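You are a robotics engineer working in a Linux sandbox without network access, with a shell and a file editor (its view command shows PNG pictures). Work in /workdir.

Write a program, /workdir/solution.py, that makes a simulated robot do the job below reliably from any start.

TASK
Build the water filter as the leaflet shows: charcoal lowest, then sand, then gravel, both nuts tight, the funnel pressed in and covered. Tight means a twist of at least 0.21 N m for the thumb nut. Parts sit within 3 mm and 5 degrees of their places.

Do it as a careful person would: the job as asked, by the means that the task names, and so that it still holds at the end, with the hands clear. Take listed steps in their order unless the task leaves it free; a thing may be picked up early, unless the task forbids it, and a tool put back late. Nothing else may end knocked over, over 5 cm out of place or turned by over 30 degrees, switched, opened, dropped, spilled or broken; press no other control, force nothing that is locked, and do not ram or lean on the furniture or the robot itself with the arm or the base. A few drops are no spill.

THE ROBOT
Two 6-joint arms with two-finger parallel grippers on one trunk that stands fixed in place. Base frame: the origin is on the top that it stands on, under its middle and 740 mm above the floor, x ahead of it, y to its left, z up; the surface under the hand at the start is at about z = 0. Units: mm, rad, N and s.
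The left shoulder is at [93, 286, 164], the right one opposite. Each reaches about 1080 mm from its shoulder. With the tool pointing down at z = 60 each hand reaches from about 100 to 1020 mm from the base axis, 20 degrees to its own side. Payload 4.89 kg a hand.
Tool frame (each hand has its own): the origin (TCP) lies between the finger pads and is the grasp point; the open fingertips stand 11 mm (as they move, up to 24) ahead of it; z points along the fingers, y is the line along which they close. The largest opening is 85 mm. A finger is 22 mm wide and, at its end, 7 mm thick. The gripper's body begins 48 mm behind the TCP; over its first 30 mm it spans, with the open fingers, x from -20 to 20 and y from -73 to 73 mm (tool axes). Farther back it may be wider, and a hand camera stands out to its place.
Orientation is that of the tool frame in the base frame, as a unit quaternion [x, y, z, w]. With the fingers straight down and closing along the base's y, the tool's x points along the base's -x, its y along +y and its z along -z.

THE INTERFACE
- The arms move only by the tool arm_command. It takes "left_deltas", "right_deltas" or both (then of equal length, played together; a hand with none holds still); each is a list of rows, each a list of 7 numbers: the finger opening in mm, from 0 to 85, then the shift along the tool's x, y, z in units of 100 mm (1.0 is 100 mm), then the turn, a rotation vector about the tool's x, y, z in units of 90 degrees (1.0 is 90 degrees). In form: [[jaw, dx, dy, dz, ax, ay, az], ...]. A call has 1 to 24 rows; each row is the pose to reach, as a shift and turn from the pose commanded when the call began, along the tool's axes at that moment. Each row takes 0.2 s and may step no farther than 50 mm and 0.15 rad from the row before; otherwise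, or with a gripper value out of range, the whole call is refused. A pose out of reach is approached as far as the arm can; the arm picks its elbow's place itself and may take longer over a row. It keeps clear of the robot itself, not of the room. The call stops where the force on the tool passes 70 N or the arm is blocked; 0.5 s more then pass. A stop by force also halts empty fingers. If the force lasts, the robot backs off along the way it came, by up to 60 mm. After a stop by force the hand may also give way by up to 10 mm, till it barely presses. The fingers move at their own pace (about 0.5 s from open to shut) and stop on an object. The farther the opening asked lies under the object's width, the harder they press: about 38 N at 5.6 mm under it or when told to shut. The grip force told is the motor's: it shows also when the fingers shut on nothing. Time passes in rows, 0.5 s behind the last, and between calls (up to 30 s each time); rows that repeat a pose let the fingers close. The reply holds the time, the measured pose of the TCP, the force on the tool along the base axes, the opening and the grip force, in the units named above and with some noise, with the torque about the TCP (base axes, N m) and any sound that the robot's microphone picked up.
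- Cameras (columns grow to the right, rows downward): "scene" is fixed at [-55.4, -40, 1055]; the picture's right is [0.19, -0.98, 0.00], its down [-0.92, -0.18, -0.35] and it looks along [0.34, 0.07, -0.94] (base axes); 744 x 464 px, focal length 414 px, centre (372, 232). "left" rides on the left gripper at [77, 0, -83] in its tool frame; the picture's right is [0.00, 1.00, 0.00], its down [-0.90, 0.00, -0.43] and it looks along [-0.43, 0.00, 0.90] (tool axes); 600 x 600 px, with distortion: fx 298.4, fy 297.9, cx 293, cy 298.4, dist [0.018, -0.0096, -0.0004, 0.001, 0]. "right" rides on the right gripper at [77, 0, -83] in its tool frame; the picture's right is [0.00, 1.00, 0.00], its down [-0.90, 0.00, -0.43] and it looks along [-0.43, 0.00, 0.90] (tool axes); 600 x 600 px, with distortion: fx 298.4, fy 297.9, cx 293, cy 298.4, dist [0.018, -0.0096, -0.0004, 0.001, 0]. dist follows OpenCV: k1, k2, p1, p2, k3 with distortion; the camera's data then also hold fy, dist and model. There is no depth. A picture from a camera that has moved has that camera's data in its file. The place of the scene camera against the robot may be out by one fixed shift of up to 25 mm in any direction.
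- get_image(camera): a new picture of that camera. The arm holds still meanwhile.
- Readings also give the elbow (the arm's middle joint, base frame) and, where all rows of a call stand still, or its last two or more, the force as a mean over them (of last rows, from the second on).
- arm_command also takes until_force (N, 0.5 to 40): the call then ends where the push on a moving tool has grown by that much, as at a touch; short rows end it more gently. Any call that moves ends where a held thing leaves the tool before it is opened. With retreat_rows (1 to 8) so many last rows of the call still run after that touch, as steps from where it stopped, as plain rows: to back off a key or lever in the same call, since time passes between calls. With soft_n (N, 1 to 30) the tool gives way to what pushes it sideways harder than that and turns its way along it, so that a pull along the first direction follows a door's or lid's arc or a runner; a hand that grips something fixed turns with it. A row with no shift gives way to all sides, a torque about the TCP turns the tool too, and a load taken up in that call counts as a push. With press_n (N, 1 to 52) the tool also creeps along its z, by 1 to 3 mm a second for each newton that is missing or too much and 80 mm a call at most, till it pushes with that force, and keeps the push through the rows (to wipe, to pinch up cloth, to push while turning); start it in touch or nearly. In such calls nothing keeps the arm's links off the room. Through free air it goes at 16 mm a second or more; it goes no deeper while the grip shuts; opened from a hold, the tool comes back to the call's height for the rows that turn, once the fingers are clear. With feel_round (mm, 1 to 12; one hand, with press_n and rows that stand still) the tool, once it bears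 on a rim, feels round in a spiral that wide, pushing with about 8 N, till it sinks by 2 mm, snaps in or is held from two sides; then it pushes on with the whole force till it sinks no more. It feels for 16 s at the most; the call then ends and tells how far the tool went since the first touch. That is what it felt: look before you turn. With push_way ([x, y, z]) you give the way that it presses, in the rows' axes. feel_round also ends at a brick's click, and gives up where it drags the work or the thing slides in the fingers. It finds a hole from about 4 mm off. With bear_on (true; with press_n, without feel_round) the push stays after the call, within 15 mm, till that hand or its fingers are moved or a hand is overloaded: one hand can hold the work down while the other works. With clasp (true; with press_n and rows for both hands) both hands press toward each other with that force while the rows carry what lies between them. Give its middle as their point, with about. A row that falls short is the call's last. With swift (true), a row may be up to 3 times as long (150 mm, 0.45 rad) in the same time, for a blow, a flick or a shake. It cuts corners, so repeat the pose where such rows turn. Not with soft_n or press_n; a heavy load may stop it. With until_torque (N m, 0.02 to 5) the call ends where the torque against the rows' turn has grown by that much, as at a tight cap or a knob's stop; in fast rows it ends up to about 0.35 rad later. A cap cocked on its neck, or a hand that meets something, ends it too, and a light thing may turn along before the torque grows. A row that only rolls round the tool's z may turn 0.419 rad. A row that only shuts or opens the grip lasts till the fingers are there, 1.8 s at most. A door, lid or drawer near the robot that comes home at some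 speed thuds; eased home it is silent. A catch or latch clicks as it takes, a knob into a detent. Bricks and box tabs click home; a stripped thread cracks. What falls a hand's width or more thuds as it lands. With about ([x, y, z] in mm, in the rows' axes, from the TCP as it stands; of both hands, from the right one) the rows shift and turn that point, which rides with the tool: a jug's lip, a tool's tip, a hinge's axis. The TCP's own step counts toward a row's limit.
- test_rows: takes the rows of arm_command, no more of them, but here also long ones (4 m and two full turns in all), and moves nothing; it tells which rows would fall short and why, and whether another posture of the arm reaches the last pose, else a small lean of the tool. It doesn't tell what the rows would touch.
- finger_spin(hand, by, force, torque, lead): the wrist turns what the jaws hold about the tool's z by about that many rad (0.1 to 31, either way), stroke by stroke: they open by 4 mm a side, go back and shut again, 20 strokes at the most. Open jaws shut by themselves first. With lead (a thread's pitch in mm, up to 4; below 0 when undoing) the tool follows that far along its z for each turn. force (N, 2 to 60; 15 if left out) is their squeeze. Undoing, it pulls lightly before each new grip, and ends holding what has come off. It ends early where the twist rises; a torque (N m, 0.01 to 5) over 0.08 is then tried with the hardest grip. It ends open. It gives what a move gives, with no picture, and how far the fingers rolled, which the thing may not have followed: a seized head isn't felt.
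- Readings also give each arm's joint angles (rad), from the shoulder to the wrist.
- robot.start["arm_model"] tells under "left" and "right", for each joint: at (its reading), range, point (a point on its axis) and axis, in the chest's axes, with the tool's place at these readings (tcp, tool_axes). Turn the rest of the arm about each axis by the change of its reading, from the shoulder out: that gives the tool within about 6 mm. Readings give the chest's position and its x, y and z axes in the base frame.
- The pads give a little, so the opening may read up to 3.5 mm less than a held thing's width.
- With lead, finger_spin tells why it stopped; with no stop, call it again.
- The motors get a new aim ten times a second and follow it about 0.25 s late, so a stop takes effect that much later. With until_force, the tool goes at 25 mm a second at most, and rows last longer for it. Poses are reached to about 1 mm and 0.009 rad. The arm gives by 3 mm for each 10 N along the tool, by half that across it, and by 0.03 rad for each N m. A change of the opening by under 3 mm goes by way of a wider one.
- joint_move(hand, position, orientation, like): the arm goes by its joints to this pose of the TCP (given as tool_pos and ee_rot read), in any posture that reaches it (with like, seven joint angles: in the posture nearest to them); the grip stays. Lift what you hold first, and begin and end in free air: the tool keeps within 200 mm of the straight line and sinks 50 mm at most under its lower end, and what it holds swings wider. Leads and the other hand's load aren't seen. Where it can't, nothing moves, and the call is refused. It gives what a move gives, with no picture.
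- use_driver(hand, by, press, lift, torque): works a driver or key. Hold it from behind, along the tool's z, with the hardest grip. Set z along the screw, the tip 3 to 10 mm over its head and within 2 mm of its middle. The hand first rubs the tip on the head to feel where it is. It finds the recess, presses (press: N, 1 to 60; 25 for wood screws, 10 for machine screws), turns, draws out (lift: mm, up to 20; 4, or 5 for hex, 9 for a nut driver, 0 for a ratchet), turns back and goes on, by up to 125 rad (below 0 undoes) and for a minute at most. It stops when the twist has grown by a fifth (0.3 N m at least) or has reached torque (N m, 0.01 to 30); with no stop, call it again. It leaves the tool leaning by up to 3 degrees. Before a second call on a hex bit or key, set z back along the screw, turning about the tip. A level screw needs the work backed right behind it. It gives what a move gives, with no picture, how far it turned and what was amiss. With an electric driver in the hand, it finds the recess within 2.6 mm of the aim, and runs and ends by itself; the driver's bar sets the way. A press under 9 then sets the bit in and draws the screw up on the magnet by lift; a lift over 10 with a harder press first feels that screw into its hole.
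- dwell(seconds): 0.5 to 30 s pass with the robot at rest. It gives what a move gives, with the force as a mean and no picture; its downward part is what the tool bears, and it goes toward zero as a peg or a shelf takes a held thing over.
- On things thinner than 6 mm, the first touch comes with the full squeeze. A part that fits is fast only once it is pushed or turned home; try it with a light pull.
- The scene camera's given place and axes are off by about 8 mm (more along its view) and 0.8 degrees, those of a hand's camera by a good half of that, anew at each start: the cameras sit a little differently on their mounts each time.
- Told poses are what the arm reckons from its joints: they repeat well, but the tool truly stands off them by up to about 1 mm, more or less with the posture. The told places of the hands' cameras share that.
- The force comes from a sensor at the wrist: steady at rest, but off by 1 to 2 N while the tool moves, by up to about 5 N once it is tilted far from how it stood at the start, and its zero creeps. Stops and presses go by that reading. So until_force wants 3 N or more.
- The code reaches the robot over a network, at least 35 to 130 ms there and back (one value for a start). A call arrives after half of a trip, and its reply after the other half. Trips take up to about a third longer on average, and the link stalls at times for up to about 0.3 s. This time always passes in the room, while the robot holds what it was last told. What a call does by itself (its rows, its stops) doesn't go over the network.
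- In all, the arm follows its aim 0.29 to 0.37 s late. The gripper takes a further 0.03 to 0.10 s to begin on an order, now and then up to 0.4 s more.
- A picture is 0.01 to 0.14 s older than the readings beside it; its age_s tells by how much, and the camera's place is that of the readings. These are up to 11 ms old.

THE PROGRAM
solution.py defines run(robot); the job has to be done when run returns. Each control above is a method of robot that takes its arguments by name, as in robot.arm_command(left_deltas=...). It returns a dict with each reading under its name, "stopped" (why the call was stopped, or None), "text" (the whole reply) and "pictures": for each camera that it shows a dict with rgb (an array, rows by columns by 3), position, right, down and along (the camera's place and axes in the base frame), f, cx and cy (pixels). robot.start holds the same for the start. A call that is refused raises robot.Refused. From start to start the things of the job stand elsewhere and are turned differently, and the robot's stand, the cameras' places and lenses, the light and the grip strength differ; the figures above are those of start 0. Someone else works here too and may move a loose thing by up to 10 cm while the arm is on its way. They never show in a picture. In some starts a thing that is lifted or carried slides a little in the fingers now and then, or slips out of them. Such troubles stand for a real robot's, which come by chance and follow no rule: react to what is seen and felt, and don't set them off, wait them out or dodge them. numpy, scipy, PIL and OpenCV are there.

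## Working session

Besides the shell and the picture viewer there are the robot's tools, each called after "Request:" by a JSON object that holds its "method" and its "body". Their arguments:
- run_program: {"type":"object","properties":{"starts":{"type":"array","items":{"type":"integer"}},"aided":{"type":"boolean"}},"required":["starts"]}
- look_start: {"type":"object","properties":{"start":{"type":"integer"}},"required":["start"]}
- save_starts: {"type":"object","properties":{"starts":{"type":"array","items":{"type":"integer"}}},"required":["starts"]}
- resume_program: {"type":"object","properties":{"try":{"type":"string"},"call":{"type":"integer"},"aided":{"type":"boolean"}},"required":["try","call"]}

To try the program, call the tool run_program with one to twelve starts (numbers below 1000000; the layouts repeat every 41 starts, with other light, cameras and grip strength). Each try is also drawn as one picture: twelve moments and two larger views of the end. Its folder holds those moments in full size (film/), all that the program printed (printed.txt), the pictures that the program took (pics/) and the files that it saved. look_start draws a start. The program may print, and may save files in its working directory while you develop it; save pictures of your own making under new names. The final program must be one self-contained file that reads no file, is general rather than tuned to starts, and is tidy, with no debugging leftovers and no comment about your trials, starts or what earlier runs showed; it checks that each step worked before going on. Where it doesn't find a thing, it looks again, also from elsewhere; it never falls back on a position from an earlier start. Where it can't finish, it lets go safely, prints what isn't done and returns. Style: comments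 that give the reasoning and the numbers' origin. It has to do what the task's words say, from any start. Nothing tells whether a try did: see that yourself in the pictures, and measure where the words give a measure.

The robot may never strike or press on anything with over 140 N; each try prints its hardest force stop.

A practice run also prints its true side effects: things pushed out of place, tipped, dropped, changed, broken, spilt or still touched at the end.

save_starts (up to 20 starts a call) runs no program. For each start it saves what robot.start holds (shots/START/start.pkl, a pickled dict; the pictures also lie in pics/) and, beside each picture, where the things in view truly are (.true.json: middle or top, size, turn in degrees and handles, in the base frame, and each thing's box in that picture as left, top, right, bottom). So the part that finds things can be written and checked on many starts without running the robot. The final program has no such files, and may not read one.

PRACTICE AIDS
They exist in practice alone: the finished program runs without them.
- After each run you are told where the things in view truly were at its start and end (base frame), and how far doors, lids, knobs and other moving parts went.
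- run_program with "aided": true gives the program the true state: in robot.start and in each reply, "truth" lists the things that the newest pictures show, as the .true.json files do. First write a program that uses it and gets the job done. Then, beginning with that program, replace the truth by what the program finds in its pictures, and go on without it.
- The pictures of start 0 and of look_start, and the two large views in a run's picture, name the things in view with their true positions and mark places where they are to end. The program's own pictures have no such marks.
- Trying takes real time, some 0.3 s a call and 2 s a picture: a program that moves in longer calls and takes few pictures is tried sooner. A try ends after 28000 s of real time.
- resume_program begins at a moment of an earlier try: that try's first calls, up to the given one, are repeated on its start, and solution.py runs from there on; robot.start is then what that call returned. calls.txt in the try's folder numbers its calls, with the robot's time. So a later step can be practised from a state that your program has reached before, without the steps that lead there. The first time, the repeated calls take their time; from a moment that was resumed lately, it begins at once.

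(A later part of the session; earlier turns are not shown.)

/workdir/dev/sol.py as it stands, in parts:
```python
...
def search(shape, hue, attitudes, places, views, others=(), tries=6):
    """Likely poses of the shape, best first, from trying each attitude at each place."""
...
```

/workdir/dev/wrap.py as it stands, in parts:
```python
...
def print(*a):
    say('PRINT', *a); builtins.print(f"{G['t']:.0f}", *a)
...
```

```bash
cd /workdir; cat src/30_vision.py
```

```text
# ---------------------------------------------------------------------------------------------
# Vision: a shape's edges are projected into the hand cameras' pictures and laid on their edges.
# ---------------------------------------------------------------------------------------------

# Tints are log(red / green) and log(blue / green), which shadows leave alone. These are the
# parts' tints less that of the wooden table, so that a camera's colour cast drops out.
WOOD, GREY, RED, BLUE, YELLOW = range(5)
TINTS = np.array([(0, 0), (-0.16, 0.23), (0.9, 0.15), (-0.45, 0.7), (-0.03, -0.24)], np.float32)


def tint(rgb):
    level = np.log(rgb + 8)
    return level[..., ::2] - level[..., 1:2]


def camera_pose(picture):
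    axes = np.stack([picture['right'], picture['down'], picture['along']], 1)
    return pose(picture['position'], Rotation.from_matrix(axes).as_matrix())


class Lens:
    """A hand camera. 'told' is its given place on the tool, 'mount' the calibrated one."""

    def __init__(self, picture, tool):
        self.told = inverse(tool) @ camera_pose(picture)
        self.focal = np.array([picture['f'], picture.get('fy', picture['f'])], np.float32)
        self.centre = np.array([picture['cx'], picture['cy']], np.float32)
        self.size = picture['rgb'].shape[1::-1]
        K = np.array([[self.focal[0], 0, self.centre[0]], [0, self.focal[1], self.centre[1]], [0, 0, 1]])
        dist = np.array(picture.get('dist', np.zeros(5)), float)
        self.maps = cv2.initUndistortRectifyMap(K, dist, None, K, self.size, cv2.CV_32FC1)
        self.mount, self.woods = self.told, []

    def pixels(self, points):
        """Pixels of points in the camera's frame."""
        return points[..., :2] / np.maximum(points[..., 2:], 1) * self.focal + self.centre

    def beside(self, things, camera):
        """The pixels that none of the things covers, for the camera at this pose."""
        clear = np.zeros(self.size[::-1], np.uint8)
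        clear[2:-2, 2:-2] = 1
        for thing in things:
            for solid in thing.shape.solids:
                points = apply(inverse(camera) @ thing.pose, solid.skin())
                points = points[points[:, 2] > 20]
                if len(points) > 2:
                    cv2.fillConvexPoly(clear, cv2.convexHull(self.pixels(points).astype(np.int32)), 0)
        return cv2.erode(clear, np.ones((7, 7), np.uint8)) > 0


class View:
    """One picture, freed of distortion, with the tool's pose when it was taken."""

    def __init__(self, lens, picture, opening):
        self.lens, self.opening = lens, round(opening)
        self.tool = camera_pose(picture) @ inverse(lens.told)
        raw = np.asarray(picture['rgb'], np.float32)
        rgb = cv2.remap(raw, *lens.maps, cv2.INTER_CUBIC, borderMode=cv2.BORDER_REPLICATE)
        self.rgb = cv2.GaussianBlur(np.clip(rgb, 0, 255), (0, 0), 0.6)
        tints = tint(self.rgb[::6, ::6]).reshape(-1, 2)
        warm = tints[np.abs(tints[:, 0] - tints[:, 1] - 0.6) < 0.3]
        if len(warm) > 0.15 * len(tints):
            lens.woods.append(np.median(warm, 0))

    @cached_property
    def hues(self):
        """For each hue, the pixels that have it. An overexposed pixel may be of any part's hue."""
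        tints = tint(cv2.GaussianBlur(self.rgb, (0, 0), 1.0)) - np.median(self.lens.woods, 0)
        nearest = np.argmin([np.square(tints - t).sum(2) for t in TINTS], 0)
        glare = self.rgb[..., 0] > 248
        return np.array([(nearest == hue) | (glare & (hue != WOOD)) for hue in range(len(TINTS))])

    def since(self, earlier, known):
        """This view with hues only where it differs from an earlier one from the same place, and
        with the known things masked. The arm comes back to a place to within a few pixels; the
        corners of a square on the table lay one picture on the other."""
        square = grid((-60, -60), (60, 60), 120) + self.camera[:3, 3] * (1, 1, 0)
        warp = cv2.getPerspectiveTransform(*(view.pixels(square).astype(np.float32) for view in (earlier, self)))
        before = cv2.warpPerspective(earlier.rgb, warp, self.lens.size, borderMode=cv2.BORDER_REPLICATE)
        now, before = np.log(self.rgb + 20), np.log(before + 20)
        now = now - np.median(now - before)
        near = np.ones((5, 5), np.uint8)
        changed = (np.maximum(now - cv2.dilate(before, near), cv2.erode(before, near) - now) > 0.06).any(2)
        news = copy.copy(self)
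        news.hues = self.hues & (cv2.dilate(changed.astype(np.uint8), near) > 0)
        news.clear = self.clear & self.lens.beside(known, self.camera)
        return news

    @cached_property
    def sharp(self):
        """Edge directions as doubled angles: length 1 at a clear edge, 0 where there is none."""
        level = np.log(cv2.GaussianBlur(self.rgb, (0, 0), 0.6) + 20)
        gradient = (cv2.Sobel(level, -1, 1, 0) + 1j * cv2.Sobel(level, -1, 0, 1)) / 8
        square = (gradient ** 2).mean(2)
        parts = (square.real, square.imag, (np.abs(gradient) ** 2).mean(2))
        real, imag, power = (cv2.GaussianBlur(p, (0, 0), 0.7) for p in parts)
        # Wood grain and shadows change by under 3 % a pixel; a part's edge changes by more.
        return ((real + 1j * imag) / (power + 0.03 ** 2)).astype(np.complex64)

    @cached_property
    def soft(self):
        """The same, spread over some pixels for a coarse search."""
        field = 1.5 * ndimage.gaussian_filter(self.sharp, 2.5)
        return field / np.maximum(np.abs(field), 1)

    @cached_property
    def clear(self):
        """The pixels that the hand itself does not cover."""
        return self.lens.beside([Thing(gripper(self.opening), self.tool)], self.camera)

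    @property
    def camera(self):
        return self.tool @ self.lens.mount

    def pixels(self, points):
        return self.lens.pixels(apply(inverse(self.camera), points))

    def cells(self, pixels):
        column, row = (np.clip(pixels[..., i] + 0.5, 0, self.lens.size[i] - 1).astype(np.intp)
                       for i in (0, 1))
        return row, column

    def shows(self, points):
        return self.clear[self.cells(self.pixels(points))]

    def colours(self, points):
        return self.rgb[self.cells(self.pixels(points))]


class Thing:
    """A shape at a pose. 'score' is the share of its visible edges that the pictures bore out."""

    def __init__(self, shape, where, score=0.0):
        self.shape, self.pose, self.score = shape, where, score

    @property
    def middle(self):
        return apply(self.pose, self.shape.middle)

    @property
    def tilt(self):
        return angle_between(self.pose[:3, 2], UP)

    @cached_property
    def skin(self):
        return apply(self.pose, self.shape.skin)

    def distance(self, points):
        return self.shape.distance(apply(inverse(self.pose), points))


def rough_scores(shape, poses, views, hue=None, soft=False):
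    """How well the shape's edges, and its hue if given, agree with the views at each of many poses."""
    stride = max(1, (len(shape.edges) + 2 * len(shape.flanks)) // (50 if soft else 120))
    total, count = np.zeros((2, len(poses)))
    for view, first in itertools.product(views, range(0, len(poses), 4000)):
        placed = (inverse(view.camera) @ poses[first:first + 4000]).astype(np.float32)
        rotations, origins = placed[:, :3, :3].transpose(0, 2, 1), placed[:, None, :3, 3]
        share = shown = np.ones(len(placed), bool)
        if hue is not None:
            cells = view.cells(view.lens.pixels(shape.core @ rotations + origins))
            clear = view.clear[cells]
            shown = clear.mean(1) > 0.6
            share = (view.hues[hue][cells] & clear).sum(1) / np.maximum(clear.sum(1), 1)
        count[first:first + 4000] += shown
        worth = np.flatnonzero(shown & (share > 0.3))
        rotations, origins = rotations[worth], origins[worth]
        points, tangents, facing = shape.outline(-(rotations @ origins.transpose(0, 2, 1))[..., 0], stride)
        points, tangents = points @ rotations + origins, tangents @ rotations
        run = tangents[..., :2] * points[..., 2:] - points[..., :2] * tangents[..., 2:]
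        run = run[..., 0] + 1j * run[..., 1]
        cells = view.cells(view.lens.pixels(points))
        agree = -((view.soft if soft else view.sharp)[cells] * run.conj() / (run + 1e-6)).real
        counted = facing & view.clear[cells]
        agree = (agree * counted).sum(1) / np.maximum(counted.sum(1), 0.7 * facing.sum(1) + 1)
        total[first + worth] += agree * np.minimum(share[worth] + 0.3, 1)
    # The extra half view keeps a place that few views show from winning by luck.
    return total / (count + 0.5)


def visible_edges(thing, view, others):
    """The thing's edge points and tangents, in its own frame, that nothing hides in this view."""
    eye = view.camera[:3, 3]
    points, tangents, seen = (v[0] for v in thing.shape.outline(apply(inverse(thing.pose), eye)[None]))
    world = apply(thing.pose, points)
    pixels = view.pixels(world)
    seen = seen & ((pixels > 5) & (pixels < np.subtract(view.lens.size, 6))).all(1)
    for cover in (thing, Thing(gripper(view.opening), view.tool), *others):
        back = inverse(cover.pose)
        seen[seen] = ~cover.shape.hides(apply(back, world[seen]), apply(back, eye))
    return points[seen], tangents[seen]


def match_edges(where, points, tangents, view, span):
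    """For each edge point: the direction across the edge in the picture, how many pixels that way
    the picture's edge lies, and how clear it is."""
    to_camera = inverse(view.camera) @ where
    p, t = apply(to_camera, points), tangents @ to_camera[:3, :3].T
    along = unit(t[:, :2] * p[:, 2:] - p[:, :2] * t[:, 2:])
    across = along[:, ::-1] * (1, -1)
    steps = np.arange(-span - 1, span + 1.01, 0.5)
    line = view.lens.pixels(p)[:, None] + across[:, None] * steps[:, None]
    strips = [cv2.remap(view.rgb, (line + along[:, None] * side).astype(np.float32), None,
                        cv2.INTER_LINEAR, borderMode=cv2.BORDER_REPLICATE) for side in (-1, 0, 1)]
    profile = sum(strips) / 3
    slope = norm(profile[:, 2:] - profile[:, :-2]) / math.sqrt(3)
    sideways = norm(strips[2] - strips[0])[:, 2:-2] / (2 * math.sqrt(3))
    before, here, after = slope[:, :-2], slope[:, 1:-1], slope[:, 2:]
    contrast = np.maximum(here - sideways, 0) / (profile[:, 2:-2].mean(2) + 30)
    clearness = contrast ** 2 / (contrast ** 2 + 0.035 ** 2) * ((here >= before) & (here > after))
    best = (clearness * np.exp(-(steps[2:-2] / span) ** 2)).argmax(1)
    pick = np.arange(len(p)), best
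    bend = np.minimum(before[pick] + after[pick] - 2 * here[pick], -1e-3)
    offset = steps[2:-2][best] + np.clip(0.25 * (before[pick] - after[pick]) / bend, -0.25, 0.25)
    return across, offset, clearness[pick]


def edge_motion(where, points, across, view):
    """How many pixels each point moves across its edge with a twist of the thing."""
    to_camera = inverse(view.camera) @ where
    p = apply(to_camera, points)
    pull = across * view.lens.focal / p[:, 2:]
    pull = np.column_stack([pull, -(pull * p[:, :2]).sum(1) / p[:, 2]]) @ to_camera[:3, :3]
    return np.hstack([pull, np.cross(points, pull)])


def fit(thing, views, slack, others=(), spans=(3, 2, 1.5), frame=None):
    """The thing moved onto the pictures' edges. slack is how far it may plausibly be off, as a
    twist of the frame (the base's axes at its middle, if none is given); spans are the widths of
    the search, in pixels, round by round. others may hide it."""
    where = frame = pose(thing.middle) if frame is None else frame
    stiffness = 1 / (np.square(slack) + 1e-10)
    ride, edges = inverse(frame) @ thing.pose, []
    for view in views:
        points, tangents = visible_edges(thing, view, others)
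        if len(points) >= 15:
            edges.append((view, apply(ride, points), tangents @ ride[:3, :3].T))
    agreement = []
    for span in np.repeat(spans, 3):
        drift = inverse(frame) @ where
        H, g = np.diag(stiffness), -stiffness * np.append(drift[:3, 3], rotvec(drift))
        agreement = []
        for view, points, tangents in edges:
            across, offset, clearness = match_edges(where, points, tangents, view, span)
            J = edge_motion(where, points, across, view)
            # Neighbouring points err alike, so a view counts for 30 measurements at most.
            weight = 2 * clearness / (1 + (offset / (0.4 * span)) ** 2) * min(30 / len(points), 1)
            H, g = H + J.T @ (J * weight[:, None]), g + J.T @ (weight * offset)
            # A few edge points agree by chance, so a scrap of the thing counts for less.
            agreement.append(np.sum(clearness * np.exp(-(offset / 1.2) ** 2)) / (len(points) + 8))
        where = where @ twist(np.linalg.solve(H, g))
    # An arm or an unknown thing may hide it in some views, so the worst third does not count.
    best = sorted(agreement)[len(agreement) // 3:]
    return Thing(thing.shape, where @ ride, float(np.mean(best)) if best else 0.0)


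def locate(shape, guesses, views, slack, others=(), hue=None, frame=None):
    """The thing as the views show it near these guessed poses: rounds of ever smaller random
    twists bring it within the few pixels from which a fit takes hold."""
    poses, dice = np.array(guesses), np.random.default_rng(0)
    pivot = pose(apply(poses[0], shape.middle)) if frame is None else frame
    count = max(400, 2400 // max(len(views), 1))
    for scale in (1.0, 0.8, 0.6, 0.45, 0.3, 0.2):
        steps = pivot @ twists(dice.normal(size=(count, 6)) * slack * scale) @ inverse(pivot)
        poses = np.concatenate([poses, steps @ poses[dice.integers(len(poses), size=count)]])
        poses = poses[np.argsort(-rough_scores(shape, poses, views, hue, soft=scale > 0.7))[:12]]
    return fit(Thing(shape, poses[0]), views, np.multiply(slack, 0.5), others, frame=frame)


def showing(views, thing):
    return [view for view in views if view.shows(apply(thing.pose, thing.shape.core)).mean() > 0.5]


def leeway(thing):
    """How far a coarse guess at a resting thing may be off. Plates often lean on the parts holder;
    a round thing rests at the tilt that its shape sets, and pictures show a small change only faintly."""
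    if SOLE in thing.shape.solids:
        return 4, 4, 0, 0, 0, 0.04
    if thing.shape.period:
        return 4, 4, 4, 0.15, 0.15, 0.05
    return 4, 4, 2, 0, 0, 0.12 * math.sin(thing.tilt)


def settled(shape, hue, guesses, views, others=()):
    """A resting thing as many views show it. One within 2.5 mm of the table stands on it."""
    guess = Thing(shape, guesses[0])
    views = showing(views, guess)
    thing = locate(shape, guesses, views, leeway(guess), others, hue)
    lowest = thing.skin[:, 2].min()
    if lowest < 2.5:
        thing = fit(Thing(shape, shift(0, 0, -lowest) @ thing.pose), views, (2, 2, 0, 0, 0, 0), others, (2, 1.5))
    thing.score *= min(hue_share(thing, hue, views) + 0.4, 1)
    return right_way_round(thing, views)


# Two parts have the same outline from both ends. For each: its height, the radii at which its
# ends are read, and a ratio of brightness that only its upper end exceeds. A cup's flat foot varies
# by some 10 % and its mouth by 30 % or more; the nipple's mesh is under half as bright as the spout.
TWO_FACED = {CUP: (52, (6, 13, 20), 1.22), SPOUT_PLATE: (26, (2, 4, 19), 1.6)}


def right_way_round(thing, views):
    if thing.shape not in TWO_FACED:
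        return thing
    (height, radii, ratio), votes = TWO_FACED[thing.shape], 0
    for view, (z, way) in itertools.product(views, ((height, 1), (0, -1))):
        disc = apply(thing.pose, np.concatenate([circle(radius, z)[:, 0] for radius in radii]))
        if way * unit(view.camera[:3, 3] - disc.mean(0)) @ thing.pose[:3, 2] > 0.3 and view.shows(disc).all():
            dark, bright = np.percentile(view.colours(disc).mean(1) + 10, (15, 85))
            votes += way if bright > ratio * dark else -way
    flip = shift(0, 0, height) @ turn(math.pi, 0, 0) if votes < 0 else np.eye(4)
    return Thing(thing.shape, thing.pose @ flip, thing.score)


def grounded(shape, attitude):
    """The shift that sets the shape on the table in this attitude, its middle over the origin."""
    x, y, _ = apply(attitude, shape.middle)
    return shift(-x, -y, -apply(attitude, shape.skin)[:, 2].min())


def resting(shape, tilt=0):
    """Poses in which the shape rests at this tilt, in degrees. The headings lie so close that its
    ends move 9 mm from one to the next."""
    tipped = grounded(shape, turn(tilt * DEG, 0, 0)) @ turn(tilt * DEG, 0, 0)
    period = shape.period if tilt % 180 == 0 else 2 * math.pi
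    count = max(1, math.ceil(period * shape.reach / 9))
    return np.array([turn(0, 0, period * k / count) @ tipped for k in range(count)])


def search(shape, hue, attitudes, places, views, others=(), tries=6):
    """Likely poses of the shape, best first, from trying each attitude at each place."""
    middles = places + UP * np.mean(attitudes[:, 2, :3] @ shape.core.mean(0) + attitudes[:, 2, 3])
    shown, matched = np.zeros((2, len(places)))
    for view in views:
        near_hue = cv2.dilate(view.hues[hue].astype(np.uint8), np.ones((25, 25), np.uint8))
        shown += view.shows(middles)
        matched += view.shows(middles) * near_hue[view.cells(view.pixels(middles))]
    places = places[matched > 0.55 * shown]
    poses = np.tile(attitudes.astype(np.float32), (len(places), 1, 1, 1))
    poses[..., :3, 3] += places[:, None]
    poses = poses.reshape(-1, 4, 4)
    scores = rough_scores(shape, poses, views, hue, soft=True)
    poses = poses[np.argsort(-scores)[:min(8000, np.sum(scores > 0.05))]].astype(float)
    for other in others:
        cores = shape.core @ poses[:, :3, :3].transpose(0, 2, 1) + poses[:, None, :3, 3]
        poses = poses[other.distance(cores).min(1) > 0]
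    found = []
    for _ in range(tries):
        if not len(poses):
            break
        middles = poses[:, :3, :3] @ shape.middle + poses[:, :3, 3]
        same = norm(middles - middles[0]) < 0.3 * shape.reach + 8
        same &= poses[:, :3, 2] @ poses[0, :3, 2] > 0.85
        if shape.period:
            same &= np.abs(poses[:, :3, 0] @ poses[0, :3, 0]) > 0.95
        found.append(settled(shape, hue, poses[same][:12], views, others))
        poses = poses[~same]
    return distinct(found, others)


def distinct(things, others=()):
    """The things, best first, without those that a better one or one of the others rules out.
    Of two round things that fit about as well, the upright one is the likelier."""
    kept = []
    for thing in sorted(things, key=lambda t: -t.score - 0.06 * (t.tilt < 45 * DEG and not t.shape.period)):
        if not any(overlap(thing, other) for other in (*kept, *others)):
            kept.append(thing)
    return kept


def hue_share(thing, hue, views):
    core = apply(thing.pose, thing.shape.core)
    tinted = [view.hues[hue][view.cells(view.pixels(core))][view.shows(core)] for view in views]
    return sum(map(np.sum, tinted)) / max(sum(map(len, tinted)), 1)


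def standing_out(thing, hue, views):
    """By how much more the hue fills the thing's outline than a band round it, from -1 to 1."""
    views, around = showing(views, thing), []
    for view in views:
        outside = view.lens.beside([thing], view.camera)
        band = outside & view.clear & ~ndimage.binary_erosion(outside, iterations=5)
        around.extend(view.hues[hue][band])
    return hue_share(thing, hue, views) - np.mean(around or [1])


def overlap(a, b):
    """Whether two things would have to pass through each other."""
    if norm(a.middle - b.middle) > a.shape.reach + b.shape.reach:
        return False
    # Thin walls can coincide without cutting each other, but no two parts share their middle.
    if norm(a.middle - b.middle) < 14 and max(a.shape.reach, b.shape.reach) < STAND.reach:
        return True
    return min(np.mean(a.distance(b.skin) > -2), np.mean(b.distance(a.skin) > -2)) < 0.97


def grid(low, high, step, levels=(0.0,)):
    """Places that cover a rectangle, on the table or at these levels."""
    lines = [np.arange(a, b + step / 2, step) for a, b in zip(low, high)]
    return np.stack(np.meshgrid(*lines, levels, indexing='ij'), -1).reshape(-1, 3)


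def calibrate(things, views):
    """Moves each camera's mount, and the things along the table, till all views agree.
    things are (thing, hue) and stand on the table."""
    lenses = list({view.lens: None for view in views})
    sightings = []
    for (k, (thing, hue)), view in itertools.product(enumerate(things), views):
        if not view.shows(apply(thing.pose, thing.shape.core)).all():
            continue
        # The given mounts are off by some 5 mm and half a degree: up to 14 mm on the table.
        poses = np.array([pose(p) @ thing.pose for p in grid((-14, -14), (14, 14), 2)])
        guess = poses[rough_scores(thing.shape, poses, [view], hue).argmax()]
        slack = (3, 3, 3, 0.01, 0.01, 0.04) if thing.shape is STAND else (3, 3, 1, 0, 0, 0)
        seen = fit(Thing(thing.shape, guess), [view], slack)
        if seen.score > 0.33:
            points, tangents = visible_edges(seen, view, ())
            across, offset, clearness = match_edges(seen.pose, points, tangents, view, 1.5)
            aim = (view.pixels(apply(seen.pose, points)) * across).sum(1) + offset
            sightings.append((k, view, points, across, aim, np.sqrt(clearness)))

    def unpack(x):
        """The unknowns are scaled so that 5 is a usual error for each."""
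        moves, slides = x[:6 * len(lenses)].reshape(-1, 6), x[6 * len(lenses):].reshape(-1, 3)
        for lens, move in zip(lenses, moves):
            lens.mount = lens.told @ twist(move * (1, 1, 1, 0.002, 0.002, 0.002))
        return [t.pose @ twist((dx, dy, 0, 0, 0, a / 100)) for (t, _), (dx, dy, a) in zip(things, slides)]

    def errors(x):
        poses = unpack(x)
        return np.concatenate([x / 5] + [
            weight * ((view.pixels(apply(poses[k], points)) * across).sum(1) - aim)
            for k, view, points, across, aim, weight in sightings])

    x = np.zeros(6 * len(lenses) + 3 * len(things))
    for loss in ('soft_l1', 'cauchy'):
        x = least_squares(errors, x, loss=loss, f_scale=0.5, max_nfev=20).x
    return [(Thing(thing.shape, where), hue) for (thing, hue), where in zip(things, unpack(x))]
```

```bash
cd /workdir; cat src/45_hand.py src/55_clear.py; cat dev/wrap.py
```

```text
# ---------------------------------------------------------------------------------------------
# One hand: its moves, its grip and its camera.
# ---------------------------------------------------------------------------------------------

BACK_OFF = 45.0


class Setback(Exception):
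    """A step went amiss in a way that a fresh look and another try may mend."""


class Lost(Exception):
    """A part is nowhere in sight, from any place."""


def line(start, end, step=45.0):
    """Poses along the straight way, a row apart: a row may be 50 mm and 0.15 rad long."""
    move = inverse(start) @ end
    move = np.append(move[:3, 3], rotvec(move))
    count = max(1, math.ceil(norm(move[:3]) / step), math.ceil(norm(move[3:]) / 0.14))
    return list(start @ twists(np.linspace(0 * move, move, count + 1)[1:]))


class Hand:
    """'aim' is the commanded pose, from which rows count; 'load' is what the jaws hold, as a
    thing in the tool's frame; 'bumps' are the poses at which the arm leant on something."""

    def __init__(self, robot, name, side):
        self.robot, self.name, self.side = robot, name, side
        self.reply = robot.start
        model = robot.start['arm_model'][name]
        self.linkage = Linkage(model, robot.start['chest position'], side)
        axes = Rotation.from_matrix(np.transpose(model['tool_axes']))
        self.aim = pose(self.read('tool_pos'), axes.as_matrix())
        self.lens = Lens(robot.start['pictures'][name], self.aim)
        self.jaw, self.load, self.held_width, self.bumps = 85.0, None, 0.0, []

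    def read(self, what):
        return np.float64(self.reply[f'{self.name}_{what}'])

    @property
    def opening(self):
        return round(self.held_width if self.load else self.jaw)

    def resync(self):
        """Takes the aim from the readings. The arm sags by a few mrad, which would add up if it
        were taken over each time, so the aim keeps its orientation unless that is plainly off."""
        measured = pose(self.read('tool_pos'), Rotation.from_quat(self.read('ee_rot')).as_matrix())
        if norm(rotvec(inverse(self.aim) @ measured)) < 0.015:
            measured[:3, :3] = self.aim[:3, :3]
        self.aim = measured

    def check_load(self):
        if self.load and ('left the tool' in self.reply['text'] or self.read('width') < self.held_width - 5):
            self.open(self.held_width + 8)
            raise Setback('it left the fingers')

    def rows(self, poses):
        rows, last = [], np.zeros(3)
        for step in inverse(self.aim) @ np.array(poses):
            # Past half a turn the rotation vector goes on growing rather than flip to the short way.
            short = rotvec(step)
            last = min(short, short - 2 * math.pi * unit(short), key=lambda v: norm(v - last))
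            rows.append([self.jaw, *(step[:3, 3] / 100).tolist(), *(last / (math.pi / 2)).tolist()])
        return {f'{self.name}_deltas': rows}

    def reaches(self, poses):
        """Whether the robot itself finds a way through these poses in reach."""
        samples = poses[::-math.ceil(len(poses) / 24)][::-1]
        return 'fall short' not in self.robot.test_rows(**self.rows(samples))['text']

    def send(self, poses, **options):
        """One call. Returns whether it was stopped, which only a call that feels its way may be."""
        self.reply = self.robot.arm_command(**self.rows(poses), **options)
        self.aim = poses[-1]
        stopped = self.reply['stopped']
        trouble = [words for words in ('out of reach', 'leant on something') if words in self.reply['text']]
        if stopped or trouble:
            self.resync()
        if 'leant on something' in trouble:
            self.bumps.append(self.aim)
        self.check_load()
        if trouble or stopped and (not options or 'blocked' in stopped):
            raise Setback(stopped or trouble[0])
        return bool(stopped)

    def play(self, poses, **options):
        """Runs through poses that lie a row apart. Returns whether a touch ended it."""
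        while poses:
            # A row's turn counts from the call's start, so a call keeps short of half a turn.
            turns = [norm(rotvec(inverse(self.aim) @ p)) for p in poses[:24]]
            count = next((k for k, angle in enumerate(turns) if angle > 2.4), len(turns))
            if self.send(poses[:count], **options):
                return True
            poses = poses[count:]
        return False

    def move(self, *goals, step=45.0, **options):
        corners = (self.aim, *goals)
        return self.play([p for a, b in zip(corners, goals) for p in line(a, b, step)], **options)

    def probe(self, *goals, step=5.0, force=4):
        """Moves till the last goal or a touch, and tells which. The arm stops 0.25 s late and gives
        3 mm for 10 N, so rows of 5 mm meet a thing with some 20 N more, and rows of 1.5 mm with 6."""
        return self.move(*goals, step=step, until_force=force)

    def over(self, height):
        return shift(0, 0, height) @ self.aim

    def press(self, force, **options):
        """Pushes down, then eases off by as much as the arm gave (0.35 mm a newton). Returns
        whether the push ended by itself."""
        down = -self.aim[2, :3]
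        ended = self.send([self.aim] * 8, press_n=force, push_way=down.tolist(), **options)
        self.move(self.over(0.35 * max(self.read('wrist_force')[2] - 1, 0)))
        self.settle()
        return ended

    def screw(self, torque, pitch):
        """Turns what is between the jaws for up to a minute. Returns whether it came tight."""
        self.load = None
        self.reply = self.robot.finger_spin(hand=self.name, by=31, force=15, torque=torque, lead=pitch)
        self.jaw = float(self.read('width'))
        self.resync()
        return 'rose to the torque' in self.reply['text']

    def shut(self, width):
        """Grips a thing of this width with the full force, which takes 5.6 mm under the width and
        up to 3.5 for the pads. Returns whether such a thing is there."""
        self.jaw = width - 10.0
        self.send([self.aim])
        self.held_width = float(self.read('width'))
        return abs(self.held_width - width) < 3

    def open(self, opening):
        self.jaw, self.load = float(min(opening, 85)), None
        self.send([self.aim])

    def let_go(self, opening):
        """Opens, and draws the fingers back by a little more than the pads' length."""
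        self.open(opening)
        self.move(self.aim @ shift(0, 0, -BACK_OFF), step=12)

    def settle(self):
        self.reply = self.robot.dwell(seconds=0.6)
        self.resync()
        self.check_load()

    def look(self):
        self.settle()
        picture = self.robot.get_image(camera=self.name)['pictures'][self.name]
        return View(self.lens, picture, self.read('width'))


# ---------------------------------------------------------------------------------------------
# Room to move. One hand works at a time while the other arm is swung back out of its way.
# ---------------------------------------------------------------------------------------------

PARKED = np.array([-2.6, -0.25, 1.45, 1.2, math.pi / 2, 0.0])
ROOM = 1.5          # the least gap that counts as clear of a thing whose shape is known
RISKY = 18          # see Clearance.risk


class Clearance:
    """The room that a hand has, with this opening and load, among all things but one part."""

    def __init__(self, hand, other, table, opening, load=None, but=None):
        self.hand, self.linkage, self.opening, self.load = hand, hand.linkage, round(opening), load
        self.parked = other.linkage.capsules(PARKED)
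        self.things, self.relief = table.things(but), table.relief

    def gap(self, tool, margin=0, things=True):
        """The least room that the arm, the hand and its load have at this pose, beyond a margin
        round the things."""
        angles = self.linkage.joints(tool)
        if angles is None:
            return -math.inf
        links = self.linkage.capsules(angles)
        bodies = [Thing(gripper(self.opening), tool)]
        bodies += [Thing(self.load.shape, tool @ self.load.pose)] if self.load else []
        skin = np.concatenate([body.skin for body in bodies])
        (wrist, wrist_girth), (arm, arm_girth) = beads(links[5:]), beads(links[2:])
        # The robot blocks a move that brings a hand or an arm within some 40 mm of the arms' capsules.
        gaps = [min(capsule_distance(body.skin[::3], np.vstack([links[:4], self.parked])).min() - least
                    for body, least in zip(bodies, (42, 20))),
                (capsule_distance(wrist, links[:3]) - wrist_girth).min() - 42,
                (capsule_distance(arm, self.parked) - arm_girth).min() - 42,
                capsule_distance(skin[::3], MAST).min() - 5,
                (capsule_distance(arm, MAST) - arm_girth).min() - PADDING,
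                WALL_X - max(skin[:, 0].max(), (arm[:, 0] + arm_girth).max() + PADDING),
                (arm[:, 2] - arm_girth).min() - PADDING,
                # The table's height is known far better than any thing's place.
                4 * bodies[0].skin[:, 2].min()]
        for thing in self.things if things else ():
            for body in bodies:
                near = thing.skin[norm(thing.skin - body.middle) < body.shape.reach + 20]
                if len(near):
                    gaps.append(body.distance(near).min() - margin)
            if capsule_distance(thing.middle[None], links[4:7])[0] < thing.shape.reach + 2 * PADDING:
                gaps.append(capsule_distance(thing.skin[::4], links[4:7]).min() - PADDING - margin)
        return min(gaps)

    def least_gap(self, tools):
        least = math.inf
        for tool in tools:
            least = min(least, self.gap(tool))
            if least < ROOM:
                break
        return least

    def points(self, tool, load=None):
        """Points on the hand and on a load, and points round the forearm and wrist."""
        middles, girth = beads(self.linkage.capsules(self.linkage.joints(tool))[4:7])
        rims = [middles + (girth[:, None] + PADDING) * way for way in (*np.eye(3)[:2], *-np.eye(3))]
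        skins = [gripper(self.opening).skin] + ([load.skin] if load else [])
        return apply(tool, np.vstack(skins)), np.vstack(rims)

    def headroom(self, tool):
        return -self.relief.depth(np.vstack(self.points(tool, self.load))).max()

    def risk(self, tool):
        """How likely unknown things are in the way: about 1 with the fingertips among low clutter,
        and RISKY with the wrist at a leaflet. Those stand beyond x = 400, and the wrist feels no touch."""
        hand, arm = self.points(tool)
        overall = np.maximum(self.relief.depth(np.vstack([hand, arm])), 0).mean()
        wrist = self.relief.depth(arm[arm[:, 0] > 400]).max(initial=0)
        return 4 * overall + 0.4 * wrist + RISKY * any(alike(tool, bump, 0.3, 60) for bump in self.hand.bumps)

    def passable(self, start, end):
        """Whether the hand can leave a tight place along this line. Straight up it meets no thing."""
        way, aslant = line(start, end), norm(end[:2, 3] - start[:2, 3]) > 1
        # A grip beside the arm's base may use up 8 mm of the margin that the arm has otherwise.
        return (all(self.gap(tool, 8, aslant) > -8 for tool in way[::-1])
                and not (aslant and max(map(self.risk, way)) > self.risk(way[0]) + 1))

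    def outward(self, tool, distance):
        return pose(distance * unit((tool[:3, 3] - self.linkage.base) * (1, 1, 0))) @ tool

    def climb(self, tool, level):
        """Where the tool rises to be at a level: straight above, or else farther in or out if the
        arm can't reach so high or would meet itself. None if there is no such place."""
        lifted = shift(0, 0, max(level - tool[2, 3], 0)) @ tool
        tops = (self.outward(lifted, push) for push in sorted(range(-240, 241, 30), key=abs))
        return next((top for top in tops if self.passable(tool, top)), None)

    def way_out(self, tool):
        """From where the hand can rise over all things: right there or, if it is under its own
        shoulder, farther out or back along its fingers. None if it can't get away."""
        feet = (self.outward(tool @ shift(0, 0, -back), push) for back in (0, 90, 180) for push in (0, 50, 100))
        return next((foot for foot in feet
                     if self.passable(tool, foot) and self.climb(foot, TALL + 40) is not None), None)

    def routes(self, start, goal):
        """The ways up, across by the joints and down again that clear all things, the lowest first.
        The first two and the last two corners of each lead out and in."""
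        feet = [self.way_out(end) for end in (start, goal)]
        if any(foot is None for foot in feet):
            return
        for level in np.arange(min(foot[2, 3] for foot in feet), 640, 30):
            ends = [self.climb(foot, level) for foot in feet]
            if any(end is None for end in ends):
                continue
            first, last = map(self.linkage.joints, ends)
            rough = np.array([self.linkage.tool(q)[:3, 3] for q in np.linspace(first, last, 9)])
            twisted = np.abs(last - first)[[0, 3, 4, 5]].max() + norm(rotvec(inverse(ends[0]) @ ends[1]))
            rows = math.ceil(max(8 * norm(np.diff(rough, axis=0)).max() / 44, twisted / 0.26, 1))
            sweep = [self.linkage.tool(q) for q in np.linspace(first, last, 2 * rows + 1)]
            if all(self.gap(tool, margin=15) > 0 and self.headroom(tool) > 15 for tool in sweep):
                # The arm lags and would cut the upper corners, so they are held for two rows.
                yield [feet[0], ends[0], ends[0], *sweep[2::2], ends[1], feet[1], goal]

    def way_to(self, goal):
        """The first way that the robot can follow, direct or by way of the open middle, or None."""
        start, middle = self.hand.aim, downward(350, self.hand.side * 200, 420)
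        detours = (a + b for a, b in zip(self.routes(start, middle), self.routes(middle, goal)))
        return next(filter(self.hand.reaches, itertools.chain(self.routes(start, goal), detours)), None)




# ===== dev wrapper =====
import pickle, sys, time, traceback, builtins
np.set_printoptions(precision=1, suppress=True, linewidth=200)
LOG = []; TXT = []; G = {'t': 0, 'truth': [], 'job': None, 'tag': '', 'part': None}
TN = {'cup':'steel cup','spout plate':'spout plate','charcoal':'charcoal cartridge','sand':'sand cartridge','gravel':'gravel cartridge','first sleeve':'spacer sleeve','second sleeve':'spacer sleeve','top plate':'top plate','first nut':'thumb nut','second nut':'thumb nut','funnel':'funnel','lid':'funnel lid','stand':'filter stand'}
def say(*a):
    TXT.append(f"{G['t']:6.1f} " + ' '.join(map(str, a)))
def flush():
    open('log.txt', 'w').write('\n'.join(TXT) + '\n'); pickle.dump(LOG, open('log.pkl', 'wb'))
def print(*a):
    say('PRINT', *a); builtins.print(f"{G['t']:.0f}", *a)
def vs(name, thing):
    T = [t for t in G['truth'] if t['name'] == TN[name]]
    s = f"{name} {thing.score:.2f} at {thing.middle} tilt {thing.tilt/DEG:.1f}"
    if T:
        t = min(T, key=lambda t: norm(thing.middle - t['centre']))
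        s += f" | err {thing.middle - t['centre']} true tilt {t['tilt']}"
        if thing.shape.period: s += f" dyaw {wrap(heading(thing.pose) - t['yaw']*DEG, math.pi)/DEG:.1f}"
    return s
class Spy:
    def __init__(s, r): s.r = r; s.start = r.start; s.Refused = r.Refused
    def __getattr__(s, n):
        f = getattr(s.r, n)
        def call(**k):
            r = f(**k); G['t'] = r.get('time_s', G['t'])
            if n == 'get_image':
                p = r['pictures'][k['camera']]; G['truth'] = r.get('truth', []); j = G['job']; h = j.hand
                LOG.append(dict(t=G['t'], tag=G['tag'], hand=k['camera'], cam={a: b for a, b in p.items() if a != 'rgb'}, truth=G['truth'], width=float(h.read('width')),
                    told=h.lens.told, mount=h.lens.mount, load=h.load and h.load.pose, stand=j.table.stand and j.table.stand.pose,
                    loose={q.name: t.pose for q, t in j.table.loose.items()}, seated=[q.name for q in j.table.seated],
                    taken={q.name: t for q, t in j.table.taken_from.items()}))
            elif n == 'test_rows':
                if 'fall short' in r['text']: say('    test_rows', r['text'][:200])
            else:
                ex = [l[:170] for l in r['text'].split('\n') if l and not l.startswith(('left', 'right', 'chest', 'time', 'stops so', 'head pan'))]
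                if ex or k.get('press_n'):
                    h = k.get('hand') or ('left' if 'left_deltas' in k else 'right' if 'right_deltas' in k else G['job'].hand.name)
                    more = f"roll {r[h + '_joint angles'][-1]} T {r[h + '_torque']}" if n == 'finger_spin' else ''
                    say('   ', n, {a: b for a, b in k.items() if 'deltas' not in a and a not in ('push_way', 'hand', 'by', 'lead')}, r[h + '_tool_pos'], 'F', r[h + '_wrist_force'], 'w', r[h + '_width'], more, [e.replace('the force on the tool changed by as much as was asked', 'TOUCH').split('; the commanded')[0] for e in ex])
            return r
        return call
def hook(cls, name, before=None, after=None):
    f = getattr(cls, name)
    def g(self, *a, **k):
        if before: before(self, *a)
        t = time.process_time(); r = f(self, *a, **k)
        if after: after(self, r, time.process_time() - t, *a)
        return r
    setattr(cls, name, g)
def tag(n):
    def b(self, *a):
        if a and hasattr(a[0], 'name'): G['part'] = a[0]
        G['tag'] = n + ':' + G['part'].name; say(G['tag'], 'pic', len(LOG)); flush()
    return b
for n in ('survey', 'grasp', 'insert', 'inspect', 'tighten', 'press_in', 'set_down'): hook(Job, n, tag(n))
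def stock(self, r, dt, views):
    G['truth'] = [t for e in LOG[-len(views):] for t in e['truth']]
    say('stock cpu', round(dt), vs('stand', self.stand))
    for p, t in self.loose.items():
        if len(LOG) < 25 or p is G['part']: say('     ', vs(p.name, t))
    for p in PARTS:
        if p not in self.loose and p not in self.seated: say('      MISSING', p.name, {(tuple(t['centre']), t['tilt']) for t in G['truth'] if t['name'] == TN[p.name]})
hook(Table, 'take_stock', None, stock)
_distinct = distinct
def distinct(t, o=()):
    G['last'] = _distinct(t, o); return G['last']
hook(Table, 'search_for', None, lambda s, r, dt, p, n, v: say('      cands', p.name, [(round(float(t.score), 2), t.middle.round().tolist(), round(t.tilt / DEG)) for t in G['last'][:4]]) if len(LOG) > 12 else None)
hook(Table, 'calibrate', None, lambda s, r, dt, v: say('calibrate cpu', round(dt), [(inverse(h.lens.told) @ h.lens.mount)[:3, 3] for h in G['job'].hands]))
hook(Table, 'sight_stand', None, lambda s, r, dt, *a: say('    ', vs('stand', r)))
hook(Job, 'plan_grip', None, lambda s, r, dt, p, t: say('   grip' if not s.hand.load else '   next', *((r.hand.name, 'w', r.width, 'spin', round(heading(r.pose @ turn(0, math.pi, 0)) / DEG), 'lean', round(angle_between(r.pose[:3, 2], -UP) / DEG),
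     'tool lean', round(angle_between((t.pose @ r.pose)[:3, 2], -UP) / DEG), 'risk', round(s.room(r.hand, r.opening).risk(t.pose @ r.pose), 1), 'prospect', round(r.prospect, 1)) if r else ('none',)), 'cpu', round(dt, 1), t.middle[:2] if s.hand.load else ''))
hook(Clearance, 'way_to', None, lambda s, r, dt, *a: say('   route', r and round(max(p[2, 3] for p in r)), 'to', a[0][:3, 3], 'cpu', round(dt, 1)) if not r or dt > 3 or s.hand.load else None)
hook(Job, 'lower', None, lambda s, r, dt, p, rest, sp: say('     lower', r, 'height', round((inverse(rest) @ s.hand.aim @ s.hand.load.pose)[2, 3], 1)))
hook(Hand, 'shut', None, lambda s, r, dt, w: say('     shut', s.held_width, s.read('grasp_force'), s.read('tool_pos'), 'F', s.read('wrist_force')))
_locate, _fit = locate, fit
def locate(shape, guesses, views, slack, others=(), hue=None, frame=None):
    G['in'] = True; r = _locate(shape, guesses, views, slack, others, hue, frame); G['in'] = False
    if len(views) == 1 and SOLE not in shape.solids and G['tag'].startswith(('grasp', 'insert')):
        d = (inverse(views[0].tool) @ r.pose @ inverse(guesses[0]) @ views[0].tool)
        say('     ', 'hover' if frame is None else 'slid?' if slack[2] > 3 else 'load ', vs(G['part'].name, r), 'moved', (r.middle - apply(guesses[0], shape.middle)) @ views[0].tool[:3, :3], rotvec(d) / DEG)
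    return r
def fit(thing, views, slack, *a, **k):
    r = _fit(thing, views, slack, *a, **k)
    if G['tag'].startswith('inspect') and SOLE not in thing.shape.solids: say('      off', r.middle - thing.middle, vs(G['part'].name, r))
    return r
hook(Job, '__init__', None, lambda s, *a: G.update(job=s))
_run = run
def run(robot):
    try:
        _run(Spy(robot))
        if 'after' in G: G['after'](G['job'])
    except Exception as e: say(traceback.format_exc()); print('CRASH', repr(e)[:100])
    say('end'); flush()
```

```bash
cd /workdir; cat src/10_geom.py | head -96; cat dev/allsmoke.sh dev/lg.sh; cat dev/smoke.py; cat dev/exp6.py; ls runs
```

```text
import copy
import itertools
import math
from dataclasses import dataclass
from functools import cached_property, lru_cache

import cv2
import numpy as np
from scipy import ndimage
from scipy.optimize import least_squares
from scipy.spatial.transform import Rotation

# ---------------------------------------------------------------------------------------------
# Poses are 4 x 4 matrices; lengths are in mm and angles in rad.
# ---------------------------------------------------------------------------------------------

UP = np.array([0.0, 0.0, 1.0])
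DEG = math.pi / 180


def pose(position=(0, 0, 0), rotation=None):
    T = np.eye(4)
    T[:3, 3] = position
    if rotation is not None:
        T[:3, :3] = rotation
    return T


def shift(x, y, z):
    return pose((x, y, z))


def turn(x, y, z):
    """The pose that turns by the rotation vector (x, y, z)."""
    return pose(rotation=cv2.Rodrigues(np.array([x, y, z], float))[0])


def inverse(T):
    return pose(-T[:3, :3].T @ T[:3, 3], T[:3, :3].T)


def apply(T, points):
    return np.asarray(points) @ T[:3, :3].T + T[:3, 3]


def rotvec(T):
    return Rotation.from_matrix(T[:3, :3]).as_rotvec()


def twist(v):
    """The pose for a shift v[:3] and a rotation vector v[3:]."""
    return shift(*v[:3]) @ turn(*v[3:])


def twists(vectors):
    poses = np.tile(np.eye(4), (len(vectors), 1, 1))
    poses[:, :3, 3], poses[:, :3, :3] = vectors[:, :3], Rotation.from_rotvec(vectors[:, 3:]).as_matrix()
    return poses


def norm(v):
    return np.linalg.norm(v, axis=-1)


def unit(v):
    return v / np.maximum(norm(v), 1e-9)[..., None]


def angle_between(a, b):
    return math.acos(np.clip(unit(np.asarray(a)) @ unit(np.asarray(b)), -1, 1))


def heading(T):
    return math.atan2(T[1, 0], T[0, 0])


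def wrap(angle, period=2 * math.pi):
    return (angle + period / 2) % period - period / 2


def swing(a, b):
    """The smallest turn that takes direction a to direction b."""
    axis = np.cross(a, b)
    return turn(*unit(axis) * angle_between(a, b))


def alike(a, b, angle, distance):
    """Whether two poses agree to about this angle and distance."""
    return np.allclose(a, b, 0, (angle, angle, angle, distance))


def downward(x, y, z, yaw=0.0, lean=0.0):
    """A tool that points down; its camera looks toward yaw, and lean tips the fingers that way."""
    return shift(x, y, z) @ turn(0, 0, yaw) @ turn(0, math.pi - lean, 0)


#!/bin/bash
# allsmoke.sh layouts...: condensed smoke results
cd /workdir/dev; printf '%s\n' "$@" | xargs -P2 -I{} sh -c 'python3 smoke.py {} > /tmp/smoke_{}.txt 2>&1'
for s in "$@"; do echo "== $s: $(grep -a -E 'grip |set_down|PRINT|rror' /tmp/smoke_$s.txt | awk '/ grip /&&!/PRINT/{ if ($9!=0 || $12>10 || $14>4 || $16<12) printf "[%s w%s l%s tl%s r%s p%s] ",substr($3,1,1),$5,$9,$12,$14,$16; next} /set_down/{printf "SET(%s) ",$2;next} {$1="";$2=""; printf "%s; ",$0}')"; done
#!/bin/bash
# lg.sh run from to : filtered log between two times
grep -v -E "^ *[0-9.]+ +(arm_command|dwell) .*\['head pan[^']*'\]$" /workdir/runs/$1/log.txt | sed -E "s/'head pan[^']*',? ?//; s/ true tilt/ tt/; s/arm_command //; s/ +/ /g" | awk -v a=$2 -v b=$3 '$1>=a && $1<=b' | grep -v -E "\\['hardest press[^']*'\\]$" | cut -c1-${4:-190}
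"""Runs solution.py offline with canned pictures and a vision that believes its priors. smoke.py start [part=tilt ...]"""
import sys,os; sys.path.insert(0,'/workdir'); 
from fake import *
import solution as S
import tempfile; os.chdir(tempfile.mkdtemp()); st=int(sys.argv[1]) if len(sys.argv)>1 else 0
class F2(Fake):
    def get_image(s,camera):
        p=dict(s.start['pictures'][camera]); h=[h for h in S.G['job'].hands if h.name==camera][0]; C=s.T[camera]@h.lens.told
        p.update(position=C[:3,3],right=C[:3,0],down=C[:3,1],along=C[:3,2]); return dict(pictures={camera:p})
    def arm_command(s,**k):
        rows=k.get('left_deltas') or k.get('right_deltas'); s.w=S.G.get('gw',0) if rows[-1][0]==S.G.get('gw',0)-10 else 0
        touch=k.get('until_force')==5 or k.get('until_force')==4 and S.G['tag'].startswith('press_in')
        if touch:
            key='left_deltas' if 'left_deltas' in k else 'right_deltas'; k[key]=rows[:max(1,len(rows)-7)]
        r=Fake.arm_command(s,**k); r['time_s']=s.t; r['stopped']='touch' if touch else None; return r
    def finger_spin(s,**k): return dict(s.r,text='rose to the torque')
stand,loose,heights,truth=pickle.load(open(f'/workdir/cache/{st}.pkl','rb'))
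def lay(p,P,tilt):
    shape=p.shape; return S.Thing(shape,shift(*P[:2,3],0)@turn(0,0,1.0)@S.resting(shape,tilt)[0],0.6)
TILT={a.split('=')[0]:int(a.split('=')[1]) for a in sys.argv[2:]}
def stock(self,views):
    if not self.loose and not self.seated:
        self.stand=S.Thing(S.STAND,stand); self.loose={S.NAMED[n]:S.Thing(S.NAMED[n].shape,P,0.6) for n,P in loose.items()}
        for n,t in TILT.items(): self.loose[S.NAMED[n]]=lay(S.NAMED[n],loose[n],t)
    for p in S.PARTS:
        if p not in self.loose and p not in self.seated:
            t=S.Thing(p.shape,self.taken_from[p]).tilt/DEG; self.loose[p]=S.Thing(p.shape,self.taken_from[p],0.6) if t<1 or t>179 or p.shape.period==0 and round(t) in p.tilts else lay(p,self.taken_from[p],0 if t<61 else 180 if t>115 and p.shape.period else round(t)); S.say('   released at',round(t))
    self.relief.heights=heights
S.Table.take_stock=stock; S.right_way_round=lambda t,v:t
S._locate=lambda shape,guesses,*a,**k:S.Thing(shape,guesses[0],0.6); S._fit=lambda thing,*a,**k:S.Thing(thing.shape,thing.pose,0.6)
S.hook(S.Job,'plan_grip',None,lambda s,r,dt,p,t:r and not s.hand.load and S.G.update(gw=r.width))
if __name__=='__main__': S.run(F2(st)); print(''.join(l[:150] for l in open("log.txt") if re.search('grip|next|PRINT|set_down|released|rror|File',l)))


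# ===== practice only: lets parts fall, to exercise the recovery =====
DROP = {'left': None, 'done': set(), 'rng': None}
P_DROP, MAX_DROPS = 0.33, 4
def arm_drop(job, *a):
    if DROP['rng'] is None: DROP['rng'] = np.random.default_rng(int(np.sum(job.robot.start['pictures']['scene']['rgb'], dtype=np.int64)) + 1)
    p = G['part']; DROP['left'] = None
    if p not in DROP['done']:
        DROP['done'].add(p)
        if DROP['rng'].random() < P_DROP and DROP.get('n', 0) < MAX_DROPS: DROP['left'] = int(DROP['rng'].integers(4, 34))
hook(Job, 'lift', arm_drop)
hook(Job, 'lower', lambda *a: DROP.update(left=None))
_send = Hand.send
def send(self, poses, **o):
    k = DROP['left']
    if k is None or not self.load: return _send(self, poses, **o)
    if k >= len(poses):
        DROP['left'] -= len(poses); return _send(self, poses, **o)
    DROP['left'] = None; DROP['n'] = DROP.get('n', 0) + 1
    poses = poses[:k + 3]; rows = self.rows(poses)
    for r in rows[f'{self.name}_deltas'][k:]: r[0] = min(self.held_width + 6, 85)
    self.reply = self.robot.arm_command(**rows); self.resync(); say('INJECT', G['part'].name, self.aim[:3, 3])
    self.open(self.held_width + 8); raise Setback('it was let fall')
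Hand.send = send
002_start1
004_start2
005_start2
006_start2
007_start2
008_start35
009_start35
010_start0
010_start12
010_start13
010_start22
010_start25
010_start7
011_start31
012_start0
012_start12
012_start2
012_start22
013_start0
013_start2
013_start22
014_start0
014_start16
014_start18
014_start2
014_start21
014_start23
014_start25
014_start28
014_start3
014_start34
014_start35
014_start7
015_start25
016_start25
017_start1
017_start10
017_start11
017_start16
017_start37
017_start39
017_start4
017_start5
017_start6
017_start7
017_start8
017_start9
018_start1
019_start1
019_start10
019_start11
019_start16
019_start37
019_start39
019_start4
019_start5
019_start6
019_start7
019_start8
019_start9
020_start12
020_start13
020_start14
020_start9
```

```bash
cd /workdir/runs; grep -a -h -E "hover (spout|top) plate" 014*/log.txt 017*/log.txt 018*/log.txt 019*/log.txt 020*/log.txt | sed -E 's/\[ */[/g; s/ +/ /g' | python3 -c "
import sys,re
rows=[]
for l in sys.stdin:
    m=re.search(r'hover (\w+) plate ([\d.]+) at \[([^\]]*)\] tilt ([\d.]+)(?: \| err \[([^\]]*)\] true tilt ([\d.]+))?',l)
    if not m: continue
    e=[float(x) for x in m[5].split()] if m[5] else [99]
    ok=sum(x*x for x in e)**.5<8
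    rows.append((m[1],ok,float(m[2]),round(float(m[4]))))
for k in ('spout','top'):
  for ok in (True,False):
    print(k,ok,sorted((r[2],r[3]) for r in rows if r[0]==k and r[1]==ok)[:14] if ok else sorted((r[2],r[3]) for r in rows if r[0]==k and r[1]==ok)[-14:])
"; cd /workdir; for r in 020_start13; do grep -a -n -E "grip |shut|PRINT|set_down|hover" runs/$r/log.txt | sed -E 's/ +/ /g' | cut -c1-190 | head -24; done
```

```text
spout True [(0.45, 5), (0.46, 5), (0.52, 20), (0.55, 5), (0.55, 5), (0.56, 0), (0.56, 0), (0.57, 11), (0.57, 20), (0.58, 0), (0.6, 0), (0.64, 179), (0.66, 1), (0.67, 0)]
spout False [(0.37, 16), (0.37, 174), (0.37, 177), (0.37, 178), (0.38, 173), (0.39, 174), (0.39, 178), (0.42, 177), (0.43, 176), (0.45, 178), (0.45, 179), (0.48, 178), (0.49, 176), (0.49, 180)]
top True [(0.54, 159), (0.55, 12), (0.67, 0), (0.67, 8), (0.68, 0), (0.69, 8), (0.7, 0), (0.7, 0), (0.72, 0), (0.74, 7), (0.74, 7), (0.75, 0), (0.75, 7), (0.75, 11)]
top False [(0.3, 0), (0.3, 0), (0.39, 0), (0.39, 0), (0.57, 0), (0.59, 0), (0.6, 0)]
18: 95.7 grip right w 54 spin 0 lean 0 tool lean 22 risk 0.0 prospect -48 cpu 0.5 
19: 136.0 hover spout plate 0.75 at [138.1 257. 12.8] tilt 22.1 | err [ 0.1 -1. -0.2] true tilt 22 dyaw 0.4 moved [-1.3 -1.9 0.8] [0. 0.1 0.1]
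20: 144.1 shut 45.1 4.0 [125.7 227.4 35.6] F [-4.5 0.2 3.6]
21: 147.2 PRINT upset the fingers did not get hold of it
28: 231.5 grip left w 32 spin -60 lean 0 tool lean 9 risk 0.1 prospect -48 cpu 1.9 
29: 260.4 hover top plate 0.77 at [306.1 320.9 21. ] tilt 9.0 | err [-0.9 -1.1 0. ] true tilt 9 dyaw 0.3 moved [-0.8 -0.1 -0. ] [ 0. -0. -0.]
31: 270.4 shut 32.8 32.6 [306.7 325.1 43.1] F [ 0.2 -0.2 0. ]
32: 272.6 set_down:top plate pic 26
38: 292.4 grip left w 54 spin -180 lean 0 tool lean 0 risk 0.2 prospect -48 cpu 2.2 
39: 302.1 hover top plate 0.82 at [ 199.4 -100.8 9.1] tilt 0.0 | err [-0.6 -0.8 -0.9] true tilt 0 dyaw 0.1 moved [ 0.4 -1. 0. ] [-0. -0. -0.1]
40: 310.3 shut 53.9 31.7 [145.1 -86.4 22.2] F [-0.2 0.3 0.5]
41: 312.4 set_down:top plate pic 27
47: 327.9 grip left w 54 spin -180 lean 0 tool lean 0 risk 0.0 prospect -48 cpu 2.2 
48: 333.8 hover top plate 0.82 at [ 198.4 -102.2 9.2] tilt 0.0 | err [-1.6 -1.2 -0.8] true tilt 0 dyaw 0.6 moved [-2.7 -0.3 0. ] [-0. -0. -0.6]
49: 342.0 shut 53.9 30.6 [225.8 -53.8 22.8] F [-0.4 0.7 1. ]
50: 344.1 set_down:top plate pic 28
56: 356.6 grip left w 54 spin -75 lean 0 tool lean 0 risk 0.0 prospect 26 cpu 0.4 
57: 361.9 hover cup 0.66 at [ 97.7 -245.5 26. ] tilt 0.0 | err [-0.3 -0.5 0. ] true tilt 0 moved [ 0.6 -1.3 -0. ] [ 0. -0. -0.]
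58: 370.1 shut 53.7 27.2 [ 97.7 -245.9 47.5] F [-1.3 0.3 3. ]
73: 399.1 grip right w 24 spin 45 lean 0 tool lean 23 risk 0.0 prospect 26 cpu 0.2 
74: 432.7 hover spout plate 0.71 at [137.3 256.9 13.2] tilt 22.7 | err [ 0.3 -1.1 0.2] true tilt 23 dyaw 0.0 moved [ 0.7 -1.7 0.7] [-0.1 0.1 0.2]
76: 442.9 shut 24.0 29.4 [126.8 256.3 41. ] F [-2.3 0.7 -0.1]
90: 476.2 PRINT top plate upright
91: 490.4 PRINT Not done: charcoal, sand, gravel, first sleeve, second sleeve, top plate, first nut, second nut, funnel, lid
```

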